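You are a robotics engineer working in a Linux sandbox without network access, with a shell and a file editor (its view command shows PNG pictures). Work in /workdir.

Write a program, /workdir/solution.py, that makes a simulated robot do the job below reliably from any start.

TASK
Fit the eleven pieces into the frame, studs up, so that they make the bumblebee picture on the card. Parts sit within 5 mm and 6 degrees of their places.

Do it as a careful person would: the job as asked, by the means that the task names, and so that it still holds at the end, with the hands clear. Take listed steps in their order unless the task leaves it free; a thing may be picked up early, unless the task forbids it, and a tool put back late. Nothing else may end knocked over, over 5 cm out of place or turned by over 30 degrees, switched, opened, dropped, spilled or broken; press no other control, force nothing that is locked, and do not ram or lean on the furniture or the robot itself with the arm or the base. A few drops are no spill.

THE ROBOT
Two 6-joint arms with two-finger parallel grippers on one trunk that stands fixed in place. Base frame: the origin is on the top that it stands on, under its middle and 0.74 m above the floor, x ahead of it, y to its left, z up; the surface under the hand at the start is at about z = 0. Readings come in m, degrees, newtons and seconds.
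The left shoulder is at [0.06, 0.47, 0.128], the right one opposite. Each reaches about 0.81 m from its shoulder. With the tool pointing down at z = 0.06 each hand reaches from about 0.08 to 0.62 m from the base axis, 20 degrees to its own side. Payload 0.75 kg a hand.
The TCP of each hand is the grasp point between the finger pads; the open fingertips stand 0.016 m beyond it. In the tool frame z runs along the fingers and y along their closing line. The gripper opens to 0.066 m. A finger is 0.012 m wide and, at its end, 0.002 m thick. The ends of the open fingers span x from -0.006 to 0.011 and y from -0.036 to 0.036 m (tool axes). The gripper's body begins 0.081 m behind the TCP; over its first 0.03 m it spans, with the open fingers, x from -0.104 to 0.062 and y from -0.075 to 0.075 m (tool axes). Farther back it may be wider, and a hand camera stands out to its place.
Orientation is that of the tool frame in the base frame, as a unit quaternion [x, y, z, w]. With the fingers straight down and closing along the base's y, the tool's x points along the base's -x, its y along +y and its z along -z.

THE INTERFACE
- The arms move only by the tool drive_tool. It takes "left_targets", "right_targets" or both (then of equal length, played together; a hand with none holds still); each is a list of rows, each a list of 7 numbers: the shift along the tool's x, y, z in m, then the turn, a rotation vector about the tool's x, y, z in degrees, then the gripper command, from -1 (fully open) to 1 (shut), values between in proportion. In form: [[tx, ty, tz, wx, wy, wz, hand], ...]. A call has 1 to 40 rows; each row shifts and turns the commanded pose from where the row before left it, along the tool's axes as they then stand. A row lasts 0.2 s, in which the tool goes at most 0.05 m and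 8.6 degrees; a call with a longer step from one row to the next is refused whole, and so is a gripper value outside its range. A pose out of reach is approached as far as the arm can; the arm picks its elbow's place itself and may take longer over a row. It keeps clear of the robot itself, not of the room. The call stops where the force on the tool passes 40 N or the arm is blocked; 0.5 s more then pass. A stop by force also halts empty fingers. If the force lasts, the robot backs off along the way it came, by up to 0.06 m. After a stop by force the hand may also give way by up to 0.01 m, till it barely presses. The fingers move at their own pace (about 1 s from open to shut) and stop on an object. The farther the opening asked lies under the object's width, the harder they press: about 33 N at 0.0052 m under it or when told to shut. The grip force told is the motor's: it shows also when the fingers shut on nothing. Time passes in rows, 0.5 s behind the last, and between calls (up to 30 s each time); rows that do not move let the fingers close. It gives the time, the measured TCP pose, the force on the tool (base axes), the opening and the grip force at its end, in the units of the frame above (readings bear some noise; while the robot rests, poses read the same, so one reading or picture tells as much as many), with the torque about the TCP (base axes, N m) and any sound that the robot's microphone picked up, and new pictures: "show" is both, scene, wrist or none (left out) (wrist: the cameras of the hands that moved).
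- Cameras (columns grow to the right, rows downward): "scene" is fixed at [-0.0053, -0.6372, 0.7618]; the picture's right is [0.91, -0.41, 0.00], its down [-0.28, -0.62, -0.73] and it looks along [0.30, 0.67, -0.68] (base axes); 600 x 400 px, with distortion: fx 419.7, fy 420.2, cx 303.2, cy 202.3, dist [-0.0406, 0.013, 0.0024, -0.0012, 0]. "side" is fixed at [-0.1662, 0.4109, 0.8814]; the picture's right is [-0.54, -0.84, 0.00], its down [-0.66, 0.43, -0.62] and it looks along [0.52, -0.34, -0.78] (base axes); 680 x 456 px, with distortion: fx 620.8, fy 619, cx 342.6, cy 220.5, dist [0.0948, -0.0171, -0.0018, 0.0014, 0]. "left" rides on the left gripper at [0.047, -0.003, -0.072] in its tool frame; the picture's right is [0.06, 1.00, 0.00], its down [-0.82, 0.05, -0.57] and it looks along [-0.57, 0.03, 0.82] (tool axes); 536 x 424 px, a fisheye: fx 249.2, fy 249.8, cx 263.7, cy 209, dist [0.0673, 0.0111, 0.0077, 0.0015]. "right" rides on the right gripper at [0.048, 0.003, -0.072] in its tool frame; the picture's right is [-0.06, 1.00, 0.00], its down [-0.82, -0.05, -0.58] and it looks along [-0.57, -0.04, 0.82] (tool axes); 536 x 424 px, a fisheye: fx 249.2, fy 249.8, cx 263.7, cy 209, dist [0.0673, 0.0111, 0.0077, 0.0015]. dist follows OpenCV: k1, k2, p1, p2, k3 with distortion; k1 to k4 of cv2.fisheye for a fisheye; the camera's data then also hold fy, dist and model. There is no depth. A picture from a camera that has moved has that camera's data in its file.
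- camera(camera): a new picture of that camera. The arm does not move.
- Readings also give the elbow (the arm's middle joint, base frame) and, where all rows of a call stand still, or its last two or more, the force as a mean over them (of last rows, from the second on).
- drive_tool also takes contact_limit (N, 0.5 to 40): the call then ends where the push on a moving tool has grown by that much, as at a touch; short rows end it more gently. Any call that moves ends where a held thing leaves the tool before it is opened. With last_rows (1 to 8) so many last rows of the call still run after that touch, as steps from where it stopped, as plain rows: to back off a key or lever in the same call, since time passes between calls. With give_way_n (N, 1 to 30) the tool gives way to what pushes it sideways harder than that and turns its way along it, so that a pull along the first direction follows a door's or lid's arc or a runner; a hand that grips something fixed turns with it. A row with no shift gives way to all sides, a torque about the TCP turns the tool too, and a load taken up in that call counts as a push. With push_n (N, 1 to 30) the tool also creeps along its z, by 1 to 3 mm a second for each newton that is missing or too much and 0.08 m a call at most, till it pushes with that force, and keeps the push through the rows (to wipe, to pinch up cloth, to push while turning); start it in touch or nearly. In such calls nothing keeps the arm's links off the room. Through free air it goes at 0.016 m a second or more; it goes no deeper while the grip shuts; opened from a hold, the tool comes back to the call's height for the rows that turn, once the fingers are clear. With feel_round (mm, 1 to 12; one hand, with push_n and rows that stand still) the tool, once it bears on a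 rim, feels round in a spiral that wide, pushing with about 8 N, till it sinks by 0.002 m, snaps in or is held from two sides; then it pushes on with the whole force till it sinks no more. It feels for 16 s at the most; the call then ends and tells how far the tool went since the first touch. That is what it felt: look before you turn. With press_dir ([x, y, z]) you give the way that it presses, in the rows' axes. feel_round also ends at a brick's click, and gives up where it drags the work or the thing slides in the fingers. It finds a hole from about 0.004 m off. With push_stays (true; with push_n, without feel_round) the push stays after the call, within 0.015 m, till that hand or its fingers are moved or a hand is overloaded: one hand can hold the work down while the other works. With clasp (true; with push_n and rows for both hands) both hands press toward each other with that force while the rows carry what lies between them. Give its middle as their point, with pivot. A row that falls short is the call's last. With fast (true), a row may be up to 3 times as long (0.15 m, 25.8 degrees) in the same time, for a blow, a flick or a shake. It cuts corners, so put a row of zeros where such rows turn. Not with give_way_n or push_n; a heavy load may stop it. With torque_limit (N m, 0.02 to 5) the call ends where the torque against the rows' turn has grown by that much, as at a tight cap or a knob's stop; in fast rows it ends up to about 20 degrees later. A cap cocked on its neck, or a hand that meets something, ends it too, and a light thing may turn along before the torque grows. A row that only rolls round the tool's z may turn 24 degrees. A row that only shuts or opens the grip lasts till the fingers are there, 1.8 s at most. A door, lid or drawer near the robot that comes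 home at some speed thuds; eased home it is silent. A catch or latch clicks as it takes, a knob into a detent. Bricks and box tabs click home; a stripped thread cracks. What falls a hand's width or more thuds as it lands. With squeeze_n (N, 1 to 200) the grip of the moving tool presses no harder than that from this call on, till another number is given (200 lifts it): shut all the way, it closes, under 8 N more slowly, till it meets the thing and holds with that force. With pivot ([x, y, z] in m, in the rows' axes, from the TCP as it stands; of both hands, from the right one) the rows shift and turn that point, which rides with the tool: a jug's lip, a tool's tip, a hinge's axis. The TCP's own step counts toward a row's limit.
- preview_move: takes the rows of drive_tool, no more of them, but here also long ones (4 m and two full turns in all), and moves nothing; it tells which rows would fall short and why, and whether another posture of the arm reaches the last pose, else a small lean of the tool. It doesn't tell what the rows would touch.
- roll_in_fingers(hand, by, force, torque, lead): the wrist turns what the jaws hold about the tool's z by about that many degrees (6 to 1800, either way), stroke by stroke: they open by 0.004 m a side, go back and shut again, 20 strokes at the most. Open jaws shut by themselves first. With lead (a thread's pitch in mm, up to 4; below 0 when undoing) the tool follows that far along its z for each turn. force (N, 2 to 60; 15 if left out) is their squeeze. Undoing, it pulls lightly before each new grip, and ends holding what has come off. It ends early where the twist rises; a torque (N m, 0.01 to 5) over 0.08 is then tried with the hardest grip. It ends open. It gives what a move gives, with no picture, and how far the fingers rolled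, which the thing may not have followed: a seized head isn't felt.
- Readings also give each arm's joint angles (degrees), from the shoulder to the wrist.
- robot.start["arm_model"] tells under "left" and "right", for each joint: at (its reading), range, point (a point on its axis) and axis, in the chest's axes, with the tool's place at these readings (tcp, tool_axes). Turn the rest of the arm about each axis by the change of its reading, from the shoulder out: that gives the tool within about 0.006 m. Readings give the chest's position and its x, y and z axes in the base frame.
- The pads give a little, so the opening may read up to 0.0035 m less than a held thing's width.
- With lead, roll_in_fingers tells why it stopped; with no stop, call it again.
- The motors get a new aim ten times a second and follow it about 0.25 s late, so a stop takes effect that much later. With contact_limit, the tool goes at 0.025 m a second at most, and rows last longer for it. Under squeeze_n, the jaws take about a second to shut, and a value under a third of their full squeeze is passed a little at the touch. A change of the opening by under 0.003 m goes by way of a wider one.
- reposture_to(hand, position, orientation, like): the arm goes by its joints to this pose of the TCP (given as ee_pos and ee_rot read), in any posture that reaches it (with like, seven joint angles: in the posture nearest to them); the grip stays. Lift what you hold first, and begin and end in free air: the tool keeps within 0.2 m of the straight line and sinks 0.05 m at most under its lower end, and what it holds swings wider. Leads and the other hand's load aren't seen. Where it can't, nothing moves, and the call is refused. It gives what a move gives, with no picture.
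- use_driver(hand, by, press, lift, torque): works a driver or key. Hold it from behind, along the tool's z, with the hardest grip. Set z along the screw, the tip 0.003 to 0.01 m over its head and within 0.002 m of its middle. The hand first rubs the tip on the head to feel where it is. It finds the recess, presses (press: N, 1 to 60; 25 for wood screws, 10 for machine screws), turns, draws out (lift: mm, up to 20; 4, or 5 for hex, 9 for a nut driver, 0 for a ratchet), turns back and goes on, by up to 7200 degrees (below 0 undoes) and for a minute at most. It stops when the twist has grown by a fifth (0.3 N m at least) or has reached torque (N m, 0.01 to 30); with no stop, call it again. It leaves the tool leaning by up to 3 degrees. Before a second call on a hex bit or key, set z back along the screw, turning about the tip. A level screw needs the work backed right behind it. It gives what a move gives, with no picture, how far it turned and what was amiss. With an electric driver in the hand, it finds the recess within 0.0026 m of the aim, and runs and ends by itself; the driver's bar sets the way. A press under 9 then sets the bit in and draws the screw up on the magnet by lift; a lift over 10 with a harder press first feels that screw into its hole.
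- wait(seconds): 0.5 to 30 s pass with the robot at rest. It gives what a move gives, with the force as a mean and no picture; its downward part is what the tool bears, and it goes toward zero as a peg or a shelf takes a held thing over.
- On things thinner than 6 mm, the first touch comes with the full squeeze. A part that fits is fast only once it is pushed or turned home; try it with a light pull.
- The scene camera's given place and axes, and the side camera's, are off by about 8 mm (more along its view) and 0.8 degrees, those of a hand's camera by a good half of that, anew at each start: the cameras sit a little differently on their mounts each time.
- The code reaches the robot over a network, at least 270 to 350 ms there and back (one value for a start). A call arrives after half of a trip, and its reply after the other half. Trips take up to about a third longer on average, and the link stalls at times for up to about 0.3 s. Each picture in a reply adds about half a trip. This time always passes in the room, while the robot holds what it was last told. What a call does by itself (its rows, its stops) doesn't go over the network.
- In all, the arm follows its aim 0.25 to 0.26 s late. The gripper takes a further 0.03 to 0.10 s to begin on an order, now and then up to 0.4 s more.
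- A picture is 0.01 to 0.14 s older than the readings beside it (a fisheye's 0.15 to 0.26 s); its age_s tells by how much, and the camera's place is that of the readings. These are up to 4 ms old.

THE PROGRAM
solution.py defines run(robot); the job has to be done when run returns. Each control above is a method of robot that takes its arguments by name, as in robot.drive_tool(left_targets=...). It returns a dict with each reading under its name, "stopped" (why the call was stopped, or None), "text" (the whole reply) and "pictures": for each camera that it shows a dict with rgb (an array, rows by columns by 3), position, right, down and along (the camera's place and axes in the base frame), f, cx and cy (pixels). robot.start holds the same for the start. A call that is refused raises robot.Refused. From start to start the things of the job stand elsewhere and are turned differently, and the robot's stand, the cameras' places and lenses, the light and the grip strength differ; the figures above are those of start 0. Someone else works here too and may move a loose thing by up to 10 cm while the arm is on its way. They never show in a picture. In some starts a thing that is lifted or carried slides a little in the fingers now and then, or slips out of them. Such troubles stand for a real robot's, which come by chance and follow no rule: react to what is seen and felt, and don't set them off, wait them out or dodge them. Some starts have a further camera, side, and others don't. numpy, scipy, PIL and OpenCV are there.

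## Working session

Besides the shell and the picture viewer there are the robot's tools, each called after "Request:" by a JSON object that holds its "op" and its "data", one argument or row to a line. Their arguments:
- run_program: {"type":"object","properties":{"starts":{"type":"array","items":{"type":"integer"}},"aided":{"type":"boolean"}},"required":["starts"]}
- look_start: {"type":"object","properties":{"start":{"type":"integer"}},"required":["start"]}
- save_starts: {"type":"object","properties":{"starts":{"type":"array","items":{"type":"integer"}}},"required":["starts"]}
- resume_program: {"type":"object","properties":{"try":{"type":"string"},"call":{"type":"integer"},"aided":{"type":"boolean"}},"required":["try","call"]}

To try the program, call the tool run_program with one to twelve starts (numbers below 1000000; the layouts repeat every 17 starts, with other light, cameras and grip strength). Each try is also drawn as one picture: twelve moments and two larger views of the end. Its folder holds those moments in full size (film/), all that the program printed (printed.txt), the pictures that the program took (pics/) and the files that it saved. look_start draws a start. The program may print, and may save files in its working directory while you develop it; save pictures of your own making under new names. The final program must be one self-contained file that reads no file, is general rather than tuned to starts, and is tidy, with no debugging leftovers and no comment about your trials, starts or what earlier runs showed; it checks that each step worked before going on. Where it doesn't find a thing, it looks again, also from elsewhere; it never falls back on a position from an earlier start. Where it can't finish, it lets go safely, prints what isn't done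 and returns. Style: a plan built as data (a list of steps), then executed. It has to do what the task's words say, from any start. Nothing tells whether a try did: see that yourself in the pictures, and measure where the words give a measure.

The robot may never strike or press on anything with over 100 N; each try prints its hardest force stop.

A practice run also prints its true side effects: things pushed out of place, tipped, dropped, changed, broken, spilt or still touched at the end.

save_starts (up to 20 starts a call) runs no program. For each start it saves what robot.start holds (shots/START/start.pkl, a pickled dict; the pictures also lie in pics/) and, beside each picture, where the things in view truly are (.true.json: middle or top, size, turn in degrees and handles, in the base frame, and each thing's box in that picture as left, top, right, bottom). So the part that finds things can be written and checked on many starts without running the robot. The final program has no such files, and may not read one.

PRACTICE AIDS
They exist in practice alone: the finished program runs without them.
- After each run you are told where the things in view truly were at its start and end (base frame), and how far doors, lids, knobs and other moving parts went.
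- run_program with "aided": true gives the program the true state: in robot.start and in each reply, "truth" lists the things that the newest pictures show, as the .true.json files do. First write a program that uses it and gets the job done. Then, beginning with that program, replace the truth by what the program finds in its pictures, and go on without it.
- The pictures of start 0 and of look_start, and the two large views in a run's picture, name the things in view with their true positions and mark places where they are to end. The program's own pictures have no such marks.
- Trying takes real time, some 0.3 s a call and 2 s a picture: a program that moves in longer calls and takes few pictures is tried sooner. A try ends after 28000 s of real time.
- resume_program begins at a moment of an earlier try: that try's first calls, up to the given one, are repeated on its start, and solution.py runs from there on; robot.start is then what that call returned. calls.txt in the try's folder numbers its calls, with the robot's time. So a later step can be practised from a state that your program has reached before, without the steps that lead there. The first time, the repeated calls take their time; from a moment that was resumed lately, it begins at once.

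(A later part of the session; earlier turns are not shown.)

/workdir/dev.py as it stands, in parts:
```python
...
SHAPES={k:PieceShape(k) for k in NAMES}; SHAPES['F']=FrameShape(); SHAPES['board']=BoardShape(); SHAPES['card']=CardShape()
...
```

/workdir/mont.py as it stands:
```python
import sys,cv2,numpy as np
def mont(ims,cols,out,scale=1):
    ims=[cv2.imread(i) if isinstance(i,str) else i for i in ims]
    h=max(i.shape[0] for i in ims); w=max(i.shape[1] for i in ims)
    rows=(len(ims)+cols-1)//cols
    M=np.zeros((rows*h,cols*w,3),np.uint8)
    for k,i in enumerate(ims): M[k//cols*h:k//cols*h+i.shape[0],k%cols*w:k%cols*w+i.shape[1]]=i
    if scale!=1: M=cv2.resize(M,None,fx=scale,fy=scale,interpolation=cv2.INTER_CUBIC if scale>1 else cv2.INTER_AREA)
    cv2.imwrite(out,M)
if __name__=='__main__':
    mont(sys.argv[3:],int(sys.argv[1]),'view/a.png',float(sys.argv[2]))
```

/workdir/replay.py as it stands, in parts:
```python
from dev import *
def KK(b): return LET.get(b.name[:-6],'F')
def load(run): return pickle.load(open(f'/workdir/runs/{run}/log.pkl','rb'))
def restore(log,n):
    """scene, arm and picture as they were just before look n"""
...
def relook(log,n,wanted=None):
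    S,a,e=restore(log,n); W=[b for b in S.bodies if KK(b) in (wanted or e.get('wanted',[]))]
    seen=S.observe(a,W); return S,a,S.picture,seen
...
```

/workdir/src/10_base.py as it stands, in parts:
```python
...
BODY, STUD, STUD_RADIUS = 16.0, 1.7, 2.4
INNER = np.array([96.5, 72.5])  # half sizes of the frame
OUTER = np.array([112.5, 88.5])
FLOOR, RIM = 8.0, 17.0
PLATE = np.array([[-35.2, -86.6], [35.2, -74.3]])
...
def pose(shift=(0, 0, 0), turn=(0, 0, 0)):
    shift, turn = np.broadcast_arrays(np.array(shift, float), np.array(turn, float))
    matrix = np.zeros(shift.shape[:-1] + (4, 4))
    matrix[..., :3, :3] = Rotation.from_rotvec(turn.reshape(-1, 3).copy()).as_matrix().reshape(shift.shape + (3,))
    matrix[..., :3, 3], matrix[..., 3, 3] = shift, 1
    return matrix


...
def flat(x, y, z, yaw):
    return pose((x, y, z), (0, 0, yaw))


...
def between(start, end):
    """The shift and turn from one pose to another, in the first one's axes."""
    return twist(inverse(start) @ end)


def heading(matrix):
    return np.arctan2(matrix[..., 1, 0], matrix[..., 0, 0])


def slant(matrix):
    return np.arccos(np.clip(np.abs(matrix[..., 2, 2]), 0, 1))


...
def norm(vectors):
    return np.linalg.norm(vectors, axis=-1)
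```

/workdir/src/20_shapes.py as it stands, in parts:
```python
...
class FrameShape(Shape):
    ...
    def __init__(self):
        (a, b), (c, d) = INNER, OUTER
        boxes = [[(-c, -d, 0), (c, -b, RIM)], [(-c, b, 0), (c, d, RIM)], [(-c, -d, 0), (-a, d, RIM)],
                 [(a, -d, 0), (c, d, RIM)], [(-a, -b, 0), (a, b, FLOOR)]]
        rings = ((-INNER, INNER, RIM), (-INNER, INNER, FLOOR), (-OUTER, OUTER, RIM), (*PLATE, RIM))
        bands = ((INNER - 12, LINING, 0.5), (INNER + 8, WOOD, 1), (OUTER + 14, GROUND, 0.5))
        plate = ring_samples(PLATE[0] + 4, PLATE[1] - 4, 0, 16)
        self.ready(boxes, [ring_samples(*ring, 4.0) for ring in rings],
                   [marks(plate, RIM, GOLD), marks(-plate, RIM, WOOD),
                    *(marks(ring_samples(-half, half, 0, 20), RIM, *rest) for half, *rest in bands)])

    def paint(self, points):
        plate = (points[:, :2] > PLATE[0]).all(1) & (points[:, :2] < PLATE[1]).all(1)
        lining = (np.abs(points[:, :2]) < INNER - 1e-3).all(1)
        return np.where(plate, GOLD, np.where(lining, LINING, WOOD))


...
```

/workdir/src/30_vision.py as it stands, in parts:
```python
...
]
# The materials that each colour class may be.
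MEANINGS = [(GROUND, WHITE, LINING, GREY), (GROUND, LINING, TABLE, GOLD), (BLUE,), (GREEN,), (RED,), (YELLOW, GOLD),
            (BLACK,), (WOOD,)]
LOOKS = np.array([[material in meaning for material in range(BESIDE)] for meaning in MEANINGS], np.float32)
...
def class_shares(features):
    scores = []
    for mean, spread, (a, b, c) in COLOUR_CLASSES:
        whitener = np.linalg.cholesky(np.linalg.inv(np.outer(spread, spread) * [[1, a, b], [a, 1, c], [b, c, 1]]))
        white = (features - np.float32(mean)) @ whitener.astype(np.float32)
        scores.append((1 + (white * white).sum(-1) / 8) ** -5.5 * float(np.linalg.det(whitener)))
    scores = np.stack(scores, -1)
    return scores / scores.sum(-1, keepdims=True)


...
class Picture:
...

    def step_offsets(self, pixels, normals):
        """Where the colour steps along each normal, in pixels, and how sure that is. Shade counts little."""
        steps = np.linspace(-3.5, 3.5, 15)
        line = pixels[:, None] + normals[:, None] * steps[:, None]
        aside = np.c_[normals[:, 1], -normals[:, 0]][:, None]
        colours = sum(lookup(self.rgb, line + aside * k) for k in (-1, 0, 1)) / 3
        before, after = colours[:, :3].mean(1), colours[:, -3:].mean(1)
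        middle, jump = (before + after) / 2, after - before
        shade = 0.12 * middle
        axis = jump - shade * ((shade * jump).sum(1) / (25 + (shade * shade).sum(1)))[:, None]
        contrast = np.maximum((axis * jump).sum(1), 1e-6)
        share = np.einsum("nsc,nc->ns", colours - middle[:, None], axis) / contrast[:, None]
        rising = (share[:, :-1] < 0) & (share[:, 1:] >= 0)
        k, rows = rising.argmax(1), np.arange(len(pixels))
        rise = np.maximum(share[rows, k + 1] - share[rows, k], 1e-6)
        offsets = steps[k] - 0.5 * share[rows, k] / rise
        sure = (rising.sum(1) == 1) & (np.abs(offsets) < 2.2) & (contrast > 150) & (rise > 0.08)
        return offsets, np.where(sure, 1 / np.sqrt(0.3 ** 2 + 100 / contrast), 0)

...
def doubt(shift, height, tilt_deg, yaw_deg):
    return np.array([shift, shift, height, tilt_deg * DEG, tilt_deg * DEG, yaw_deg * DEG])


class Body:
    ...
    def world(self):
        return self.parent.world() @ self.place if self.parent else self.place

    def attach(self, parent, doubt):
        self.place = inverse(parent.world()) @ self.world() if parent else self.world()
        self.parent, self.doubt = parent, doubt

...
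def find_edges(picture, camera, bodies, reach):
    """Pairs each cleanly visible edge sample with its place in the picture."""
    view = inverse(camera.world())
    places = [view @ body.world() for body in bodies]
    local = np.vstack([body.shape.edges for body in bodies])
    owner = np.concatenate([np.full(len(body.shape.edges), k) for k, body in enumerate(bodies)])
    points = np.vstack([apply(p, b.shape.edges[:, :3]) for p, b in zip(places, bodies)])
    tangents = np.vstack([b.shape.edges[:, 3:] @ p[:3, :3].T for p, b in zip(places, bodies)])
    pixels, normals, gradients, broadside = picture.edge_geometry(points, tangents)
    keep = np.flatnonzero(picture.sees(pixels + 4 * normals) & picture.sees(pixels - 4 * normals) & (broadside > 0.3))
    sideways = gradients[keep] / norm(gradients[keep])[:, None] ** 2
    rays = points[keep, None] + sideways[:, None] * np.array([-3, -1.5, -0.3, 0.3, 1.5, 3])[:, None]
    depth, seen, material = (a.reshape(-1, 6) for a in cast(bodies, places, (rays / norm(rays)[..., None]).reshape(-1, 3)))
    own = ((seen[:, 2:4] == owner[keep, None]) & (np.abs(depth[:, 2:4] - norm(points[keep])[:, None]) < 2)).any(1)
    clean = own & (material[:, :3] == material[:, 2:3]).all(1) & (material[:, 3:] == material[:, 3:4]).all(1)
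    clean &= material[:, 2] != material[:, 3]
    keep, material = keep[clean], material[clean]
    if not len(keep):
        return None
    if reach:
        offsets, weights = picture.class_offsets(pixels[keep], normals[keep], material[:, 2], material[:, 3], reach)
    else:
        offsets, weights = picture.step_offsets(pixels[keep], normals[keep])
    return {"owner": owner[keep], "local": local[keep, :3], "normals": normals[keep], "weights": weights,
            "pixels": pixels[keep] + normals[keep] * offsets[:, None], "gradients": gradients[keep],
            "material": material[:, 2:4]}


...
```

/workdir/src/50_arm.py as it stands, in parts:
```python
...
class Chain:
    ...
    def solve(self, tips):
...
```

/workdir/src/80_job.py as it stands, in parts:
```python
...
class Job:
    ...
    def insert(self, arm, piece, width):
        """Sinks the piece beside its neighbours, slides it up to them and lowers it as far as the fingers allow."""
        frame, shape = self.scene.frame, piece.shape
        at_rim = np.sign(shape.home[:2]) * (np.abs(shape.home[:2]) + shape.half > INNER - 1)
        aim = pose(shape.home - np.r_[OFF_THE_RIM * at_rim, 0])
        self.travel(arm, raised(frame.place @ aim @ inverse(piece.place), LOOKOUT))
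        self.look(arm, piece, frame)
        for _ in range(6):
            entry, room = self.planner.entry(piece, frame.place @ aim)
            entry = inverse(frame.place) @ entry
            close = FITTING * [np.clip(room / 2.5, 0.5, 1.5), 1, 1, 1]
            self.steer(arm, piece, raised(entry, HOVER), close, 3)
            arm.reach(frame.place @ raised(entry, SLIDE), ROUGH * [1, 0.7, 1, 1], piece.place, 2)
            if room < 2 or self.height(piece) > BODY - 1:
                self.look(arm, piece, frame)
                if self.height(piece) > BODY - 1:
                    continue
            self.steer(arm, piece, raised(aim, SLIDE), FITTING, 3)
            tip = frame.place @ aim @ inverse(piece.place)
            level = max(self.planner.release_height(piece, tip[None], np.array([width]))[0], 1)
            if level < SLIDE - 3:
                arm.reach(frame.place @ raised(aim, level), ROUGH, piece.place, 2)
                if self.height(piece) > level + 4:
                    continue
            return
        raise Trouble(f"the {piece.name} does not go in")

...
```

View /workdir/view/a.png

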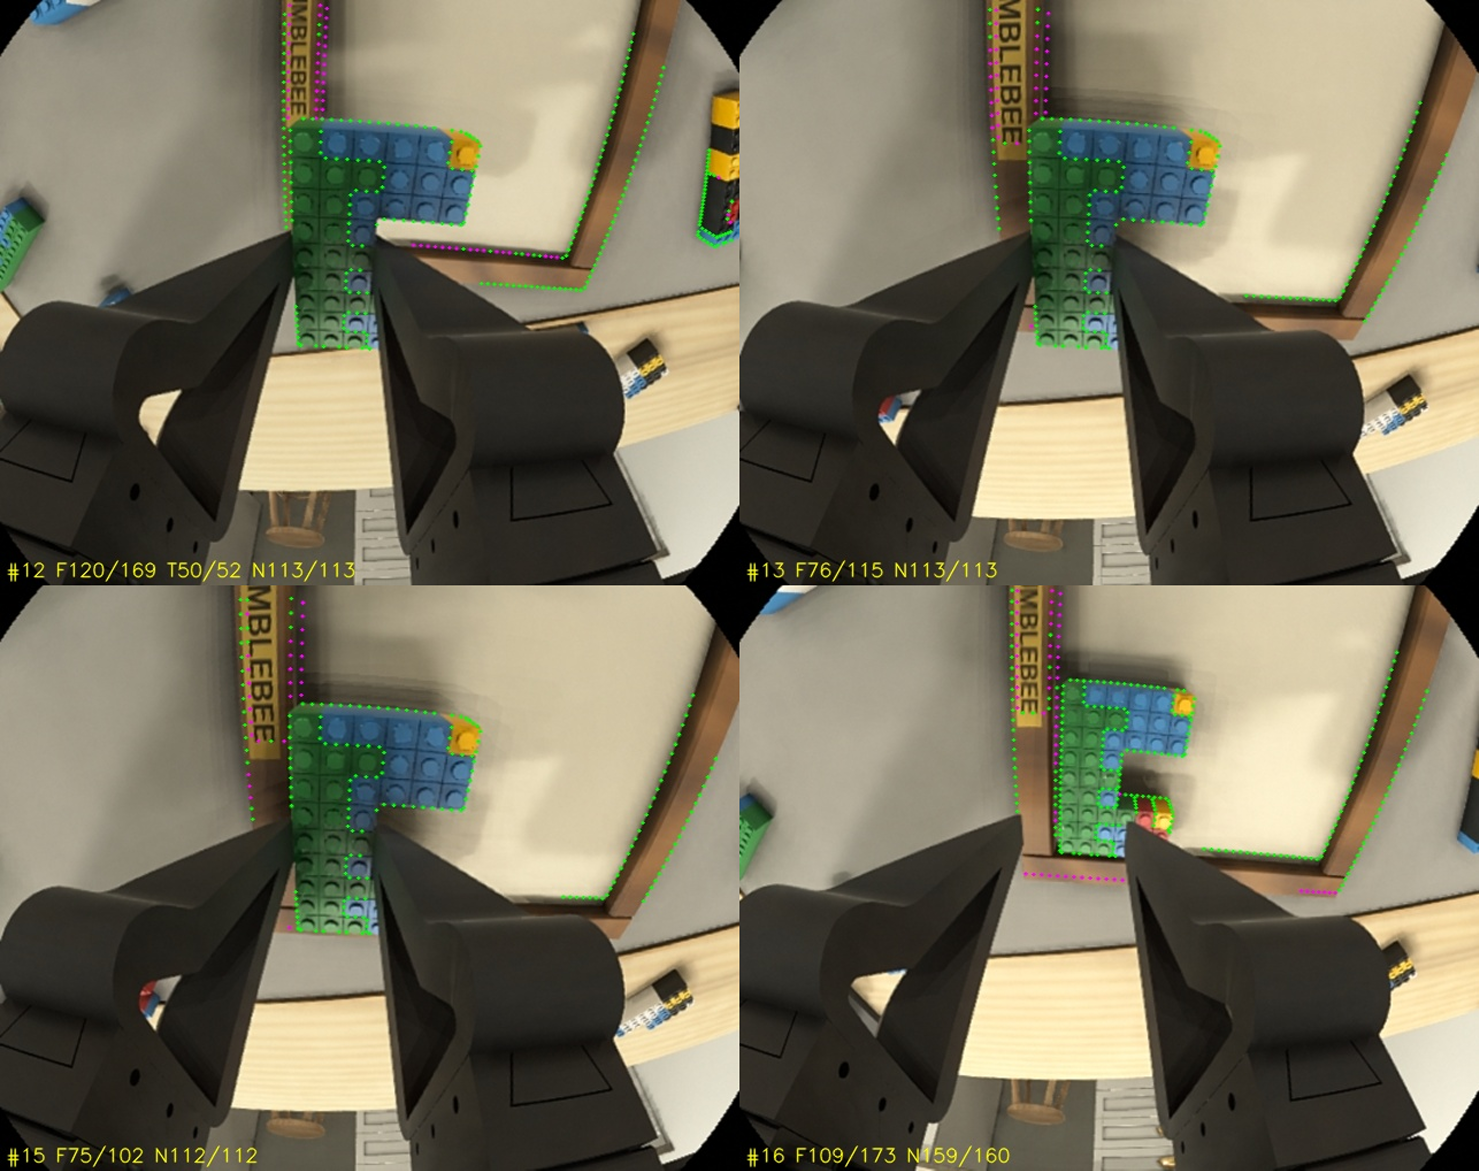

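```bash
cd /workdir; export OMP_NUM_THREADS=1 OPENBLAS_NUM_THREADS=1
python - <<'E'
from replay import *
ims=[]
for run,n in (('009_start8',16),('009_start8',15),('009_start0',38),('009_start2',16),('009_start2',30),('009_start8',43)):
    S,a,e=restore(load(run),n); rgb=e['pic']['rgb'].astype(np.float32)
    b=cv2.GaussianBlur(rgb,(0,0),.7); L=np.log(b+4); 
    rg=np.clip((L[...,0]-L[...,1])*500+20,0,255).astype(np.uint8)
    ims+=[np.clip(255*(rgb[...,::-1]/255)**.7,0,255).astype(np.uint8),np.dstack([rg]*3)]
mont(ims,4,'view/a.png',.9)
E
```

```text
(no output)
```

View /workdir/view/a.png

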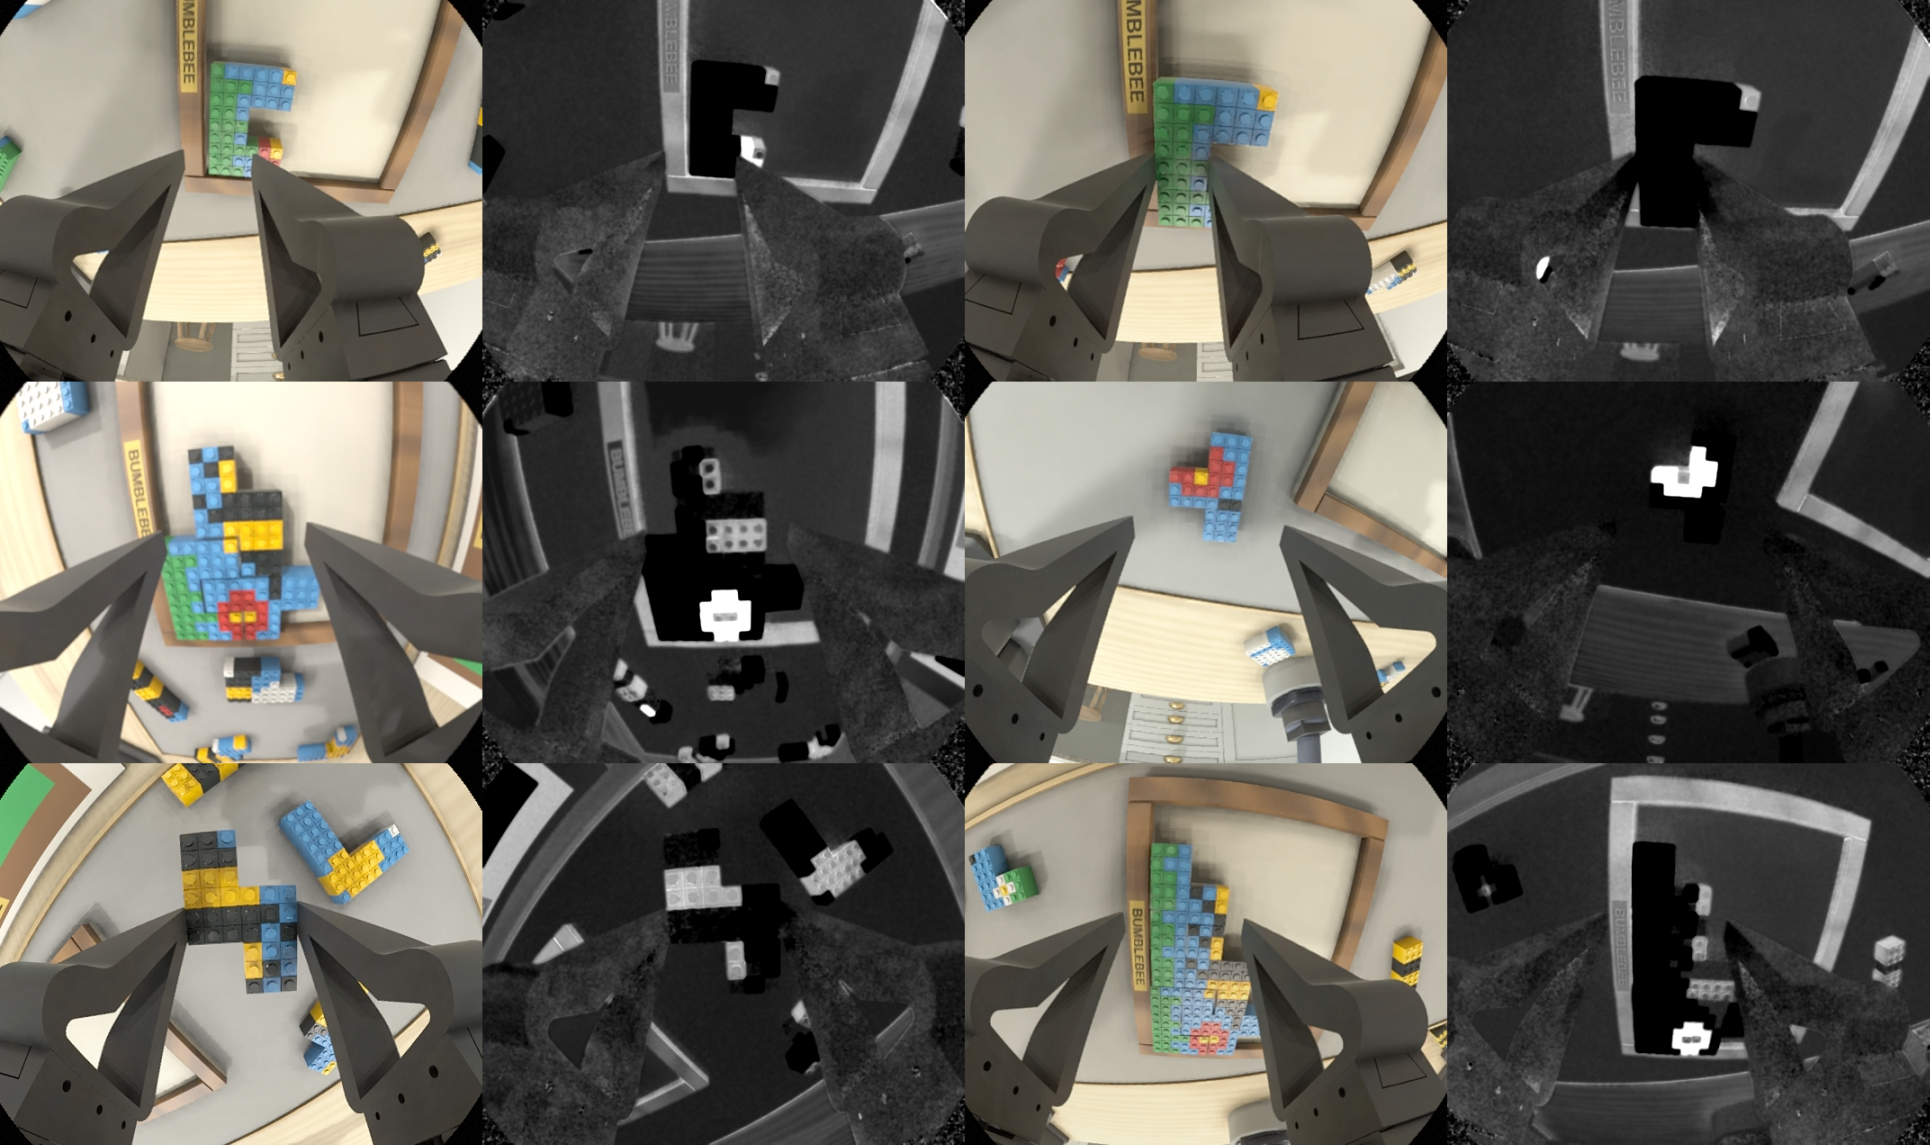

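```bash
cd /workdir; export OMP_NUM_THREADS=1 OPENBLAS_NUM_THREADS=1
python - <<'E'
s=open('src/30_vision.py').read()
s=s.replace("            (BLACK,), (WOOD,)]","            (BLACK, LINING), (WOOD,)]")
s=s.replace("""    scores = np.stack(scores, -1)
""","""    scores[-1] *= features[..., 1] > WOOD_REDNESS
    scores = np.stack(scores, -1)
""")
s=s.replace("# The materials that each","WOOD_REDNESS = 0.17      # shadows on the lining stay below this\n# The materials that each")
s=s.replace('''    def step_offsets(self, pixels, normals):
        """Where the colour steps along each normal, in pixels, and how sure that is. Shade counts little."""''','''    def step_offsets(self, pixels, normals, shaded=0):
        """Where the colour steps along each normal, in pixels, and how sure that is. Brightness counts little,
        and not at all on a side marked as shaded (-1 before the edge, 1 after it)."""''')
s=s.replace("        shade = 0.12 * middle\n","        shaded = np.reshape(shaded, (-1, 1))\n        shade = np.where(shaded, middle + shaded * jump / 2, 0.12 * middle)\n")
s=s.replace("(contrast > 150)","(contrast > np.where(shaded[:, 0], 60, 150))")
s=s.replace("        offsets, weights = picture.step_offsets(pixels[keep], normals[keep])\n","""        by_rim = np.isin(material[:, 2:4], (GROUND, LINING)) & (material[:, 3:1:-1] == WOOD)
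        offsets, weights = picture.step_offsets(pixels[keep], normals[keep], by_rim @ [-1, 1])
""")
open('src/30_vision.py','w').write(s)
s=open('src/20_shapes.py').read()
s=s.replace(", (-OUTER, OUTER, RIM), (*PLATE, RIM))",", (-OUTER, OUTER, RIM))")
s=s.replace("""        plate = (points[:, :2] > PLATE[0]).all(1) & (points[:, :2] < PLATE[1]).all(1)
        lining = (np.abs(points[:, :2]) < INNER - 1e-3).all(1)
        return np.where(plate, GOLD, np.where(lining, LINING, WOOD))
""","""        return np.where((np.abs(points[:, :2]) < INNER - 1e-3).all(1), LINING, WOOD)
""")
open('src/20_shapes.py','w').write(s)
E
cat > t21.py <<'E'
# re-look at all pictures with the frame wanted: estimate minus truth
from replay import *
for run in sys.argv[1:]:
    log=load(run); D=[]; TF=None
    for e in log:
        if e['tag']!='pic': continue
        TF=e['truth'].get('F',TF)
        W=[k for k in e.get('wanted',[]) if k!='F' and k in e['truth']]
        if not W: continue
        k=W[0]; o=between(TF@pose(SHAPES[k].home),e['truth'][k])
        if norm(o[:2])>30: continue
        S,a,p,seen=relook(log,e['n']); b=S.pieces[k]
        d=between(S.frame.place@pose(b.shape.home),b.world()); D.append((d-o)[:3])
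        if '-v' in os.environ.get('V',''): print(e['n'],k,(d-o)[:3],p.counts.get(S.frame))
    D=np.array(D); print(run,D.mean(0),D.std(0),np.abs(D).max(0))
E
sed -i 's/^from dev import \*/from dev import *\nimport os/' replay.py
V=-v python t21.py 009_start8 & python t21.py 009_start0 009_start2; wait; python replay.py 009_start8 1.4 12 13 15 16
```

```text
12 N [ 1.96 -1.96  1.07] [143. 130.]
13 N [ 2.31 -0.91  1.52] [87. 77.]
14 N [ 5.72 -1.7   1.09] [93. 71.]
15 N [ 6.02 -2.13  1.57] [78. 59.]
16 N [ 5.24 -0.65  0.39] None
20 P [ 0.68 -1.09  1.02] [229. 182.]
21 P [0.68 0.14 1.55] [183. 154.]
22 P [1.08 0.42 1.28] [186. 155.]
23 P [1.05 0.97 1.99] [185. 152.]
24 P [0.84 0.3  2.31] [132. 112.]
25 P [0.44 0.48 1.64] [168. 142.]
26 P [0.4  0.27 1.63] [249. 194.]
30 O [ 0.85 -0.07  3.18] [196. 194.]
31 O [-0.03 -0.32  2.53] [142. 140.]
32 O [ 0.63 -0.23  1.95] [114. 111.]
33 O [-0.13 -0.35  2.22] [181. 177.]
37 B [ 0.39 -0.13  2.7 ] [184. 179.]
38 B [-0.26 -0.27  2.7 ] [198. 170.]
39 B [0.12 0.13 3.15] [197. 162.]
40 B [ 0.29 -0.32  2.25] [197. 170.]
41 B [ 0.45 -0.47  3.16] [156. 135.]
42 B [-0.38 -0.1   2.77] [154. 133.]
43 B [ 0.29 -0.47  2.28] [247. 227.]
009_start8 [ 1.25 -0.37  2.  ] [1.82 0.75 0.75] [6.02 2.13 3.18]
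009_start0 [ 0.06 -0.37  2.56] [0.39 0.44 0.47] [0.87 1.36 3.31]
009_start2 [0.18 0.28 2.72] [0.43 0.43 0.56] [1.12 1.38 3.8 ]
```

View /workdir/view/a.png

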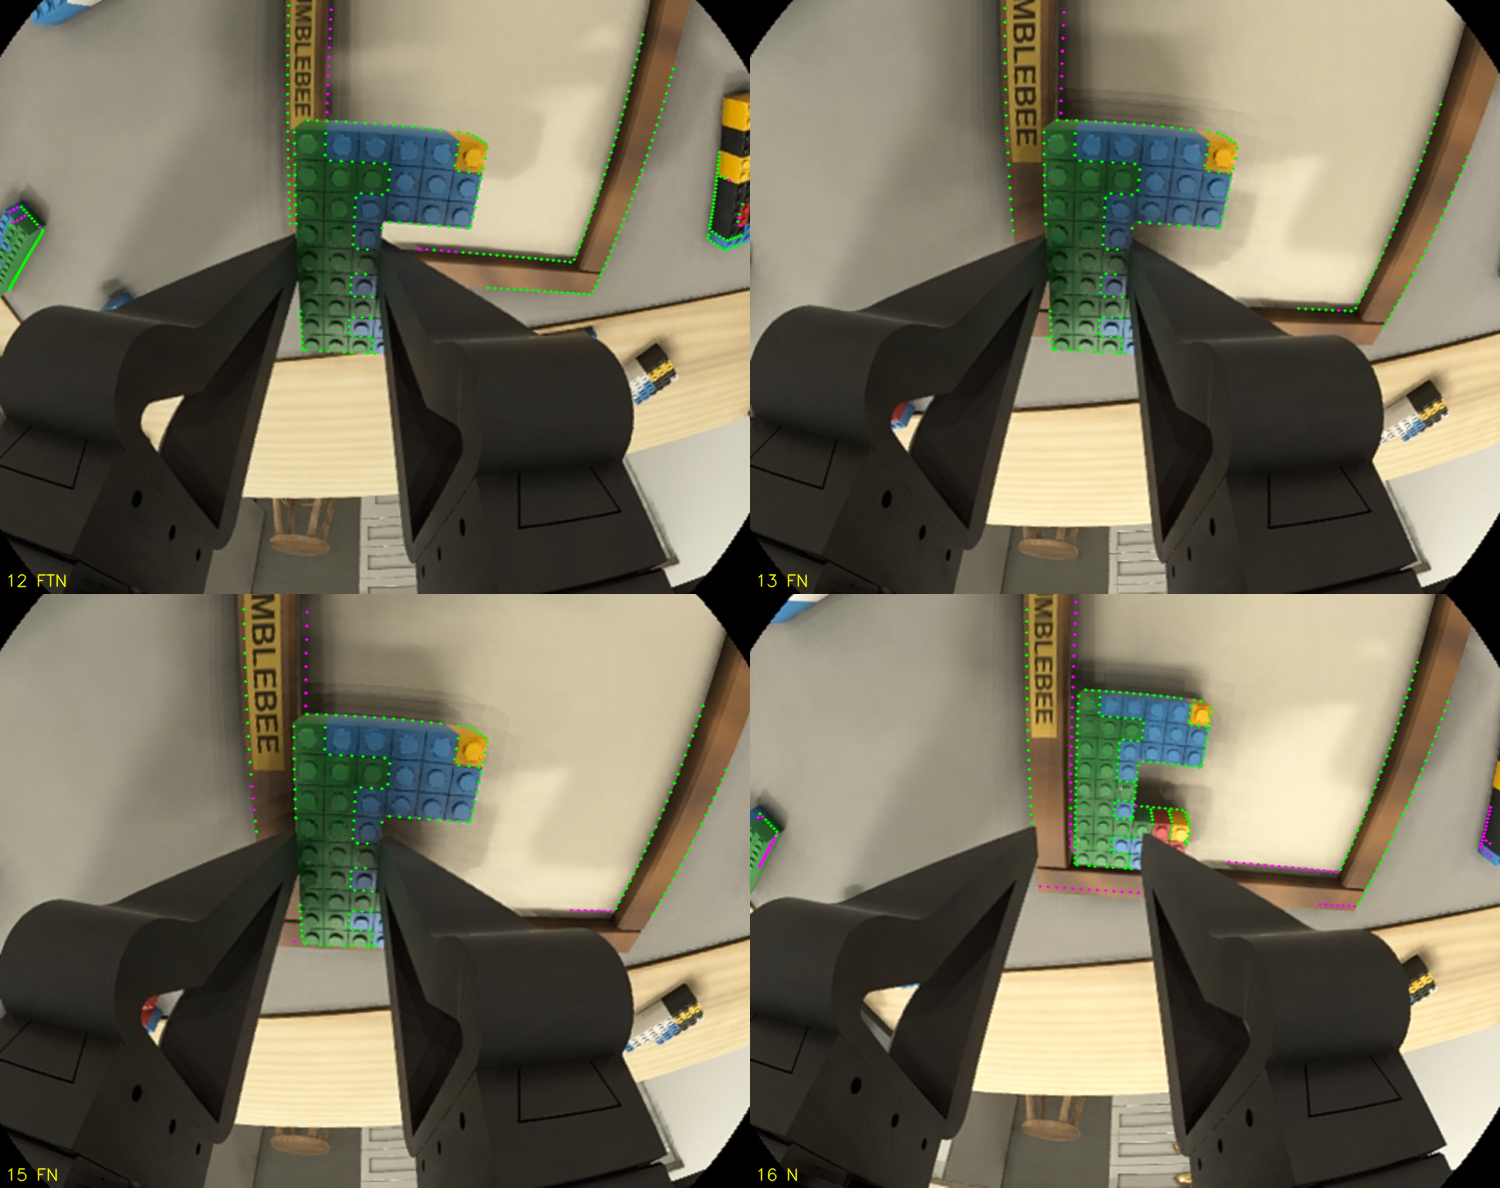

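```bash
cd /workdir; export OMP_NUM_THREADS=1 OPENBLAS_NUM_THREADS=1
cat > t19.py <<'E'
from replay import *
import dev
names='in_x in_y out_x out_y rimz floorz seated bottom table inset'.split()
def setframe(inner,outer,rim,floor):
    INNER[:]=inner; OUTER[:]=outer; dev.RIM=rim; dev.FLOOR=floor
args=[float(v) for v in sys.argv[1].split(',')]; setframe(args[:2],args[2:4],args[4],args[5]); RIM=dev.RIM
A={}; RES={}
for run in sys.argv[2:]:
    log=load(run)
    for e in log:
        if e['tag']!='pic' or e['n']<9 or (run=='009_start8' and 12<e['n']<20): continue
        S,a,p,seen=relook(log,e['n'])
        if S.frame not in seen: continue
        B=[b for b in seen]
        for b in B:
            if b.parent is a.hand: b.doubt=ANYHOW; continue
            w=b.world(); b.parent=None; z=w[2,3]; zt=9 if b is S.frame else (p.truth[KK(b)][2,3] if KK(b) in p.truth else min((0,9,17),key=lambda v:abs(v-z)))
            b.place=flat(*w[:2,3],zt,heading(w)); b.doubt=np.diag(doubt(5,.01,.01,5)**2)
        a.hand.doubt=np.diag(doubt(20,20,10,10)**2)
        fit(p,a.camera,B,{b:b.place for b in [a.hand,*B]},(4,2,0,0,0,0,0)); L=p.last
        D=np.zeros((len(L['w']),len(names))); eye=a.camera.world()
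        for i,(o,l,gr) in enumerate(zip(L['owner'],L['local'],L['gradients'])):
            b=B[o]; gl=gr@eye[:3,:3].T@b.world()[:3,:3]
            if b is S.frame:
                ax=int(abs(abs(l[1])-INNER[1])<1e-6 or abs(abs(l[1])-OUTER[1])<1e-6)
                if (np.abs(l[:2])<=INNER+1e-6).all(): D[i,ax]=gl[ax]*np.sign(l[ax]); D[i,4 if l[2]==RIM else 5]=gl[2]; key='inner%d'%l[2]
                else: D[i,2+ax]=gl[ax]*np.sign(l[ax]); D[i,4]=gl[2]; key='outer'
                RES.setdefault((key,ax,int(np.sign(l[ax]))),[]).append((L['weights'][i]>0,L['weights'][i]>0 and abs(L['misses'][i])<1,(L['weights'][i]>0)*L['misses'][i]/gl[ax]*np.sign(l[ax]) if abs(gl[ax])>.5 else 0))
            else:
                if b.parent is None: D[i,6]=gl[2]*(b.place[2,3]>13); D[i,8]=gl[2]*(b.place[2,3]<4)
                if l[2]==0: D[i,7]=gl[2]
                r=(l[:2]+b.shape.half+1)%8-1
                D[i,9]=sum(gl[k]*np.sign(r[k]) for k in (0,1) if abs(abs(r[k])-INSET)<1e-6)
        w=L['w']; J=L['slopes']; Ni=np.linalg.inv(L['normal']); C=D.T@(J*w[:,None])
        x=A.setdefault(run,[0,0]); x[0]+=D.T@(D*w[:,None])-C@Ni@C.T; x[1]+=D.T@(w*L['misses'])
A['all']=[sum(v[k] for v in A.values()) for k in (0,1)]
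print(names)
for pr in (np.ones(10),np.array([1,1,1e4,1e4,1,1,1,1,1,1])):
  for k,(h,g) in A.items(): print(k,np.linalg.solve(h+np.diag(pr),g))
  print('sd',np.sqrt(np.diag(np.linalg.inv(h+np.diag(pr)))))
for k,v in sorted(RES.items()): print(k,len(v),np.mean(v,0))
E
python t19.py 96.5,72.5,112.5,88.5,17,8 009_start0 009_start2 009_start8 > o0.txt & python t19.py 97.5,73.5,112.5,88.5,17,8 009_start0 009_start2 009_start8 >o1.txt; wait; cat o0.txt o1.txt
```

```text
['in_x', 'in_y', 'out_x', 'out_y', 'rimz', 'floorz', 'seated', 'bottom', 'table', 'inset']
009_start0 [-2.88 -2.13 -3.41 -2.57  2.69  3.68  0.32 -0.14 -0.02 -0.  ]
009_start2 [-2.94 -2.03 -4.02 -2.99  3.36  3.67  0.44 -0.22 -0.68 -0.02]
009_start8 [-0.54 -0.18 -0.74 -0.49 -0.37  0.07  0.26 -0.38  0.   -0.02]
all [-3.64 -2.55 -4.47 -3.33  3.79  4.5   0.41 -0.2  -0.02 -0.01]
sd [0.24 0.17 0.27 0.21 0.3  0.32 0.09 0.04 0.26 0.01]
009_start0 [-0.03 -0.13 -0.   -0.   -0.8   0.08  0.39 -0.14 -0.06 -0.01]
009_start2 [ 0.38  0.31 -0.   -0.   -0.51 -0.32  0.7  -0.26 -0.59 -0.02]
009_start8 [ 0.08  0.23 -0.    0.   -0.96 -0.57  0.39 -0.4   0.   -0.02]
all [ 0.12  0.14 -0.01 -0.   -0.73 -0.28  0.53 -0.22 -0.04 -0.02]
sd [0.06 0.05 0.01 0.01 0.11 0.13 0.09 0.04 0.26 0.01]
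('inner17', 0, -1) 76 [ 0.99  0.97 -0.03]
('inner17', 0, 1) 137 [0.99 0.97 0.05]
('inner17', 1, -1) 291 [0.98 0.95 0.06]
('inner17', 1, 1) 100 [ 1.    1.   -0.02]
('inner8', 0, -1) 1237 [0.98 0.9  0.21]
('inner8', 0, 1) 663 [0.73 0.22 0.42]
('inner8', 1, -1) 875 [0.92 0.66 0.26]
('inner8', 1, 1) 1491 [0.98 0.95 0.25]
('outer', 0, -1) 1107 [ 0.99  0.95 -0.24]
('outer', 0, 1) 1497 [ 0.96  0.75 -0.49]
('outer', 1, -1) 1538 [ 0.98  0.85 -0.13]
('outer', 1, 1) 1558 [ 0.97  0.86 -0.29]
['in_x', 'in_y', 'out_x', 'out_y', 'rimz', 'floorz', 'seated', 'bottom', 'table', 'inset']
009_start0 [-3.06 -2.27 -3.71 -2.78  3.12  3.28  0.26 -0.13  0.09  0.  ]
009_start2 [-0.99 -0.9  -1.15 -1.12  2.11  1.98  1.33 -0.34 -0.65 -0.04]
009_start8 [ 0.3   0.18  0.32  0.19  0.   -0.25  1.27 -0.38  0.   -0.03]
all [-2.41 -1.87 -2.81 -2.27  3.07  3.13  0.87 -0.22  0.29 -0.02]
sd [0.24 0.18 0.28 0.22 0.31 0.34 0.09 0.04 0.26 0.01]
009_start0 [ 0.1  -0.02 -0.   -0.   -0.67 -0.7   0.36 -0.14  0.09 -0.  ]
009_start2 [-0.04 -0.02  0.   -0.    0.65  0.51  1.27 -0.34 -0.6  -0.04]
009_start8 [ 0.01  0.02  0.   -0.    0.23  0.01  1.21 -0.37  0.   -0.03]
all [-0.    0.   -0.   -0.    0.02 -0.11  0.88 -0.24  0.23 -0.02]
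sd [0.04 0.04 0.01 0.01 0.11 0.12 0.09 0.04 0.25 0.01]
('inner17', 0, -1) 79 [ 1.    0.96 -0.01]
('inner17', 0, 1) 114 [ 0.98  0.97 -0.  ]
('inner17', 1, -1) 311 [0.94 0.94 0.03]
('inner17', 1, 1) 102 [ 1.    1.   -0.03]
('inner8', 0, -1) 1263 [ 0.97  0.87 -0.31]
('inner8', 0, 1) 675 [0.88 0.58 0.12]
('inner8', 1, -1) 939 [0.92 0.76 0.  ]
('inner8', 1, 1) 1533 [ 0.95  0.87 -0.33]
('outer', 0, -1) 1120 [ 1.    0.99 -0.01]
('outer', 0, 1) 1500 [ 0.95  0.76 -0.5 ]
('outer', 1, -1) 1595 [ 0.97  0.9  -0.09]
('outer', 1, 1) 1566 [ 0.98  0.89 -0.17]
```

```bash
cd /workdir; export OMP_NUM_THREADS=1 OPENBLAS_NUM_THREADS=1
cat > t19.py <<'E'
from replay import *
import dev
INNER[:]=96.9,72.9
KEEP=[]
for run in sys.argv[2:]:
    log=load(run)
    for e in log:
        if e['tag']!='pic' or e['n']<9 or (run=='009_start8' and 12<e['n']<20): continue
        S,a,p,seen=relook(log,e['n'])
        if S.frame not in seen: continue
        B=[b for b in seen if b.parent is not a.hand]
        for b in B:
            w=b.world(); b.parent=None; z=w[2,3]; zt=9 if b is S.frame else (p.truth[KK(b)][2,3] if KK(b) in p.truth else min((0,9,17),key=lambda v:abs(v-z)))
            b.place=flat(*w[:2,3],zt,heading(w)); b.doubt=np.diag(doubt(5,.01,.01,5)**2)
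        a.hand.doubt=np.diag(doubt(20,20,10,10)**2)
        held=[b for b in seen if b.parent is a.hand]
        for b in held: b.doubt=ANYHOW
        B+=held
        fit(p,a.camera,B,{b:b.place for b in [a.hand,*B]},(4,2,0,0,0)); L=p.last
        D=np.zeros((len(L['w']),19)); eye=a.camera.world()
        for i,(o,l,gr) in enumerate(zip(L['owner'],L['local'],L['gradients'])):
            b=B[o]; gl=gr@eye[:3,:3].T@b.world()[:3,:3]
            if b is S.frame:
                ax=int(abs(abs(l[1])-INNER[1])<1e-6 or abs(abs(l[1])-OUTER[1])<1e-6); k=2*ax+int(l[ax]>0)
                ring=2 if not (np.abs(l[:2])<=INNER+1e-6).all() else int(l[2]==RIM)
                D[i,4*ring+k]=gl[ax]*np.sign(l[ax]); D[i,12+int(ring>0)*(1+ax)]=gl[2]
            else:
                if b.parent is None: D[i,15]=gl[2]*(b.place[2,3]>13); D[i,16]=gl[2]*(b.place[2,3]<4)
                if l[2]==0: D[i,17]=gl[2]
        J=L['slopes']; KEEP.append((run,D,J,L['misses'],L['weights'],L['normal']-J.T@(J*L['w'][:,None]),np.array([KK(B[o])=='F' for o in L['owner']])))
pickle.dump(KEEP,open(sys.argv[1],'wb'))
E
python t19.py k0.pkl 009_start0 009_start8 & python t19.py k1.pkl 009_start2; wait
cat > t20.py <<'E'
from dev import *
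K0=sum((pickle.load(open(f,'rb')) for f in sys.argv[1:]),[])
def solve(K,M,pr):
    x=np.zeros(M.shape[1]); Y=[np.zeros(k[2].shape[1]) for k in K]
    for it in range(12):
        H=np.diag(pr).astype(float); g=0; back=[]
        for (run,D,J,r,w0,P,isF),y in zip(K,Y):
            D=D@M; res=r-D@x-J@y; w=.3*w0**2/(1+(res/.8)**2)
            Ni=np.linalg.inv(P+J.T@(J*w[:,None])); C=D.T@(J*w[:,None]); b=J.T@(w*r)
            H+=D.T@(D*w[:,None])-C@Ni@C.T; g+=D.T@(w*r)-C@Ni@b; back.append((Ni,C,b))
        x=np.linalg.solve(H,g); Y=[Ni@(b-C.T@x) for Ni,C,b in back]
    return x,np.sqrt(np.diag(np.linalg.inv(H)))
print('floor ring x-,x+,y-,y+ | top ring | outer | floorz rimz(x walls) rimz(y walls) seated table bottom')
for run in sorted({k[0] for k in K0})+['']:
    K=[k for k in K0 if run in k[0]]
    x,sd=solve(K,np.eye(19),np.r_[np.ones(8),np.ones(4)*25,np.ones(7)]); print(run,x)
print(sd)
M=np.zeros((19,8)); M[:4,0]=1; M[4:8,1]=1; M[8:12,2]=1; M[12,3]=1; M[13:15,4]=1; M[15,5]=1; M[16,6]=1; M[17,7]=1
for run in sorted({k[0] for k in K0})+['']:
    x,sd=solve([k for k in K0 if run in k[0]],M,np.ones(8)); print(run,x)
print(sd)
E
python t20.py k0.pkl k1.pkl
```

```text
floor ring x-,x+,y-,y+ | top ring | outer | floorz rimz(x walls) rimz(y walls) seated table bottom
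009_start0 [ 0.27  0.51  0.37 -0.1   0.31 -0.1  -0.25 -0.5   0.    0.02 -0.15 -0.13 -0.9  -1.14 -1.32  0.4   0.39 -0.26  0.  ]
009_start2 [ 0.09  0.4   0.26  0.09 -0.11 -0.12  0.51  0.   -0.08 -0.07 -0.17 -0.14 -1.42 -1.57 -1.45  0.14 -0.15 -0.32  0.  ]
009_start8 [ 0.27  0.64  0.31 -0.05  0.    0.2   0.2   0.   -0.11 -0.11 -0.1  -0.06 -1.58 -1.65 -1.84  0.28  0.   -0.52  0.  ]
 [ 0.16  0.41  0.27  0.05  0.21 -0.14  0.21 -0.13 -0.14 -0.09 -0.19 -0.16 -1.52 -1.62 -1.62  0.16  0.28 -0.34  0.  ]
[0.17 0.17 0.15 0.16 0.87 0.17 0.17 0.47 0.17 0.17 0.16 0.16 0.15 0.14 0.15 0.07 0.22 0.03 1.  ]
009_start0 [-0.16 -0.74 -0.8  -0.45 -0.44  0.35  0.43 -0.26]
009_start2 [ 0.   -0.33 -0.42 -1.16 -1.09  0.18 -0.27 -0.32]
009_start8 [-0.17 -0.28 -0.69 -1.09 -1.06  0.22  0.   -0.51]
 [-0.05 -0.36 -0.54 -1.15 -1.11  0.18  0.37 -0.34]
[0.1  0.1  0.11 0.18 0.17 0.07 0.22 0.03]
```

```bash
cd /workdir; export OMP_NUM_THREADS=1 OPENBLAS_NUM_THREADS=1
python - <<'E'
s=open('src/10_base.py').read()
s=s.replace("INNER = np.array([96.5, 72.5])  # half","INNER = np.array([97.1, 73.1])  # half").replace("OUTER = np.array([112.5, 88.5])","OUTER = np.array([112.35, 88.35])")
s=s.replace("FLOOR, RIM = 8.0, 17.0","WALL_FOOT, FLOOR, RIM = 6.5, 8.0, 15.5     # heights in the frame: where its walls seem to begin, where pieces rest")
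open('src/10_base.py','w').write(s)
s=open('src/20_shapes.py').read()
s=s.replace("(a, b, FLOOR)]]","(a, b, WALL_FOOT)]]").replace("(-INNER, INNER, FLOOR)","(-INNER, INNER, WALL_FOOT)")
open('src/20_shapes.py','w').write(s)
s=open('src/80_job.py').read()
s=s.replace("shape.half > INNER - 1)","shape.half > INNER - 2)")
open('src/80_job.py','w').write(s)
E
V=-v python t21.py 009_start8 & python t21.py 009_start0 009_start2; wait
```

```text
12 N [ 2.   -1.51 -0.27] [147. 138.]
13 N [ 2.48 -0.7   0.78] [90. 78.]
14 N [ 5.72 -1.29  1.17] None
15 N [ 6.1  -2.    0.96] [79. 57.]
16 N [ 5.23 -0.47 -0.35] [147.  93.]
20 P [-0.29 -1.11  0.5 ] [237. 205.]
21 P [ 0.11 -0.34  0.73] [186. 160.]
22 P [ 0.62 -0.16  0.71] [192. 167.]
23 P [0.67 0.4  1.24] [189. 163.]
24 P [ 0.38 -0.42  1.54] [143. 124.]
25 P [ 0.07 -0.06  0.81] [159. 146.]
26 P [-0.03 -0.23  0.8 ] [253. 237.]
30 O [0.51 0.32 2.06] [196. 194.]
31 O [-0.29 -0.57  1.21] [144. 141.]
32 O [ 0.4  -0.53  1.09] [117. 115.]
33 O [-0.32 -0.23  0.84] [185. 181.]
37 B [-0.02  0.23  1.48] [184. 180.]
38 B [-0.16 -0.04  1.86] [187. 176.]
39 B [ 0.56 -0.24  2.69] [187. 154.]
40 B [ 0.73 -0.65  1.8 ] [186. 156.]
41 B [ 0.67 -0.29  2.29] [159. 132.]
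42 B [-0.37  0.    2.67] None
43 B [ 0.44 -0.38  1.29] [222. 209.]
009_start8 [ 1.1  -0.45  1.21] [1.9  0.57 0.77] [6.1  2.   2.69]
009_start0 [-0.22  0.1   1.7 ] [0.47 0.56 0.41] [1.49 1.07 2.51]
009_start2 [0.06 0.29 2.01] [0.47 0.48 0.66] [1.06 1.65 3.37]
```

```bash
cd /workdir; export OMP_NUM_THREADS=1 OPENBLAS_NUM_THREADS=1
cat > t22.py <<'E'
from replay import *
for run in sys.argv[1:]:
    log=load(run); D=[]; TF=None
    for e in log:
        if e['tag']!='pic': continue
        TF=e['truth'].get('F',TF)
        W=[k for k in e.get('wanted',[]) if k!='F' and k in e['truth']]
        if not W: continue
        k=W[0]; o=between(TF@pose(SHAPES[k].home),e['truth'][k])
        if norm(o[:2])>30: continue
        S,a,p,seen=relook(log,e['n']); b=S.pieces[k]
        d=between(S.frame.place@pose(b.shape.home),b.world())
        for c in S.pieces.values():
            if c.parent is S.frame: c.attach(None,ANYHOW)
        S.frame.place=S.frame.place@pose((d-o)[:3]*[1,1,0]); S.frame.doubt=doubt(3,3,.3,1)
        B=[c for c in seen if c is not S.frame]+[S.frame]
        for c in B[:-1]: c.doubt=ANYHOW
        cnt=fit(p,a.camera,B,{c:c.place for c in [a.hand,*B]},(4,2,0,0,0,0))
        d=between(S.frame.place@pose(b.shape.home),b.world()); D.append((d-o)[:3])
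        if '-v' in os.environ.get('V',''): print(e['n'],k,(d-o)[:3],cnt[-1],slant(S.frame.place)/DEG)
    D=np.array(D); print(run,D.mean(0),D.std(0),np.abs(D).max(0))
E
V=-v python t22.py 009_start8 & python t22.py 009_start0 009_start2; wait
```

```text
12 N [ 1.96 -1.81 -0.46] [146. 135.] 0.06447888433729251
13 N [ 1.32 -0.78  0.75] [90. 79.] 0.061325068424705684
14 N [ 1.81 -1.51 -0.45] [91. 81.] 0.05386503116194513
15 N [ 1.58 -0.47  0.73] [90. 77.] 0.32577032797502253
16 N [ 1.12 -0.55 -0.65] [144. 123.] 0.1145092365031648
20 P [-0.6  -0.85  0.77] [239. 208.] 0.059379814434522046
21 P [ 0.09 -0.23  0.69] [186. 160.] 0.04482683912203629
22 P [ 0.59 -0.03  0.27] [191. 166.] 0.14409959669483446
23 P [0.54 0.49 1.07] [188. 162.] 0.10164693588429548
24 P [ 0.41 -0.29  1.27] [143. 123.] 0.035703410262416295
25 P [ 0.2  -0.08  0.46] [158. 144.] 0.09485139359591739
26 P [ 0.05 -0.74  1.44] [252. 237.] 0.005123565294482572
30 O [ 0.22 -0.32  1.64] [195. 193.] 0.08149010936954547
31 O [-0.29 -0.61  1.1 ] [143. 140.] 0.028453491953431827
32 O [ 0.32 -0.45  0.65] [115. 113.] 0.1248777516569143
33 O [-0.33 -0.15  0.89] [185. 182.] 0.037857089798476275
37 B [-0.03  0.48  1.45] [184. 180.] 0.04801197280152397
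38 B [-0.25  0.15  1.45] [200. 183.] 0.10990323528831024
39 B [0.28 0.4  1.75] [198. 179.] 0.05733465077713102
40 B [ 0.43 -0.11  0.81] [197. 181.] 0.05543945573092434
41 B [ 0.51 -0.24  1.74] [159. 135.] 0.07281971866330313
42 B [-0.33  0.09  1.28] [158. 132.] 0.08611607765305763
43 B [ 0.39 -0.47  0.81] [225. 218.] 0.08419314598905639
009_start8 [ 0.43 -0.35  0.85] [0.68 0.55 0.66] [1.96 1.81 1.75]
009_start0 [-0.13 -0.33  1.15] [0.61 0.44 0.62] [1.75 0.99 2.14]
009_start2 [-0.1   0.07  1.53] [0.32 0.39 0.59] [0.68 0.78 2.72]
```

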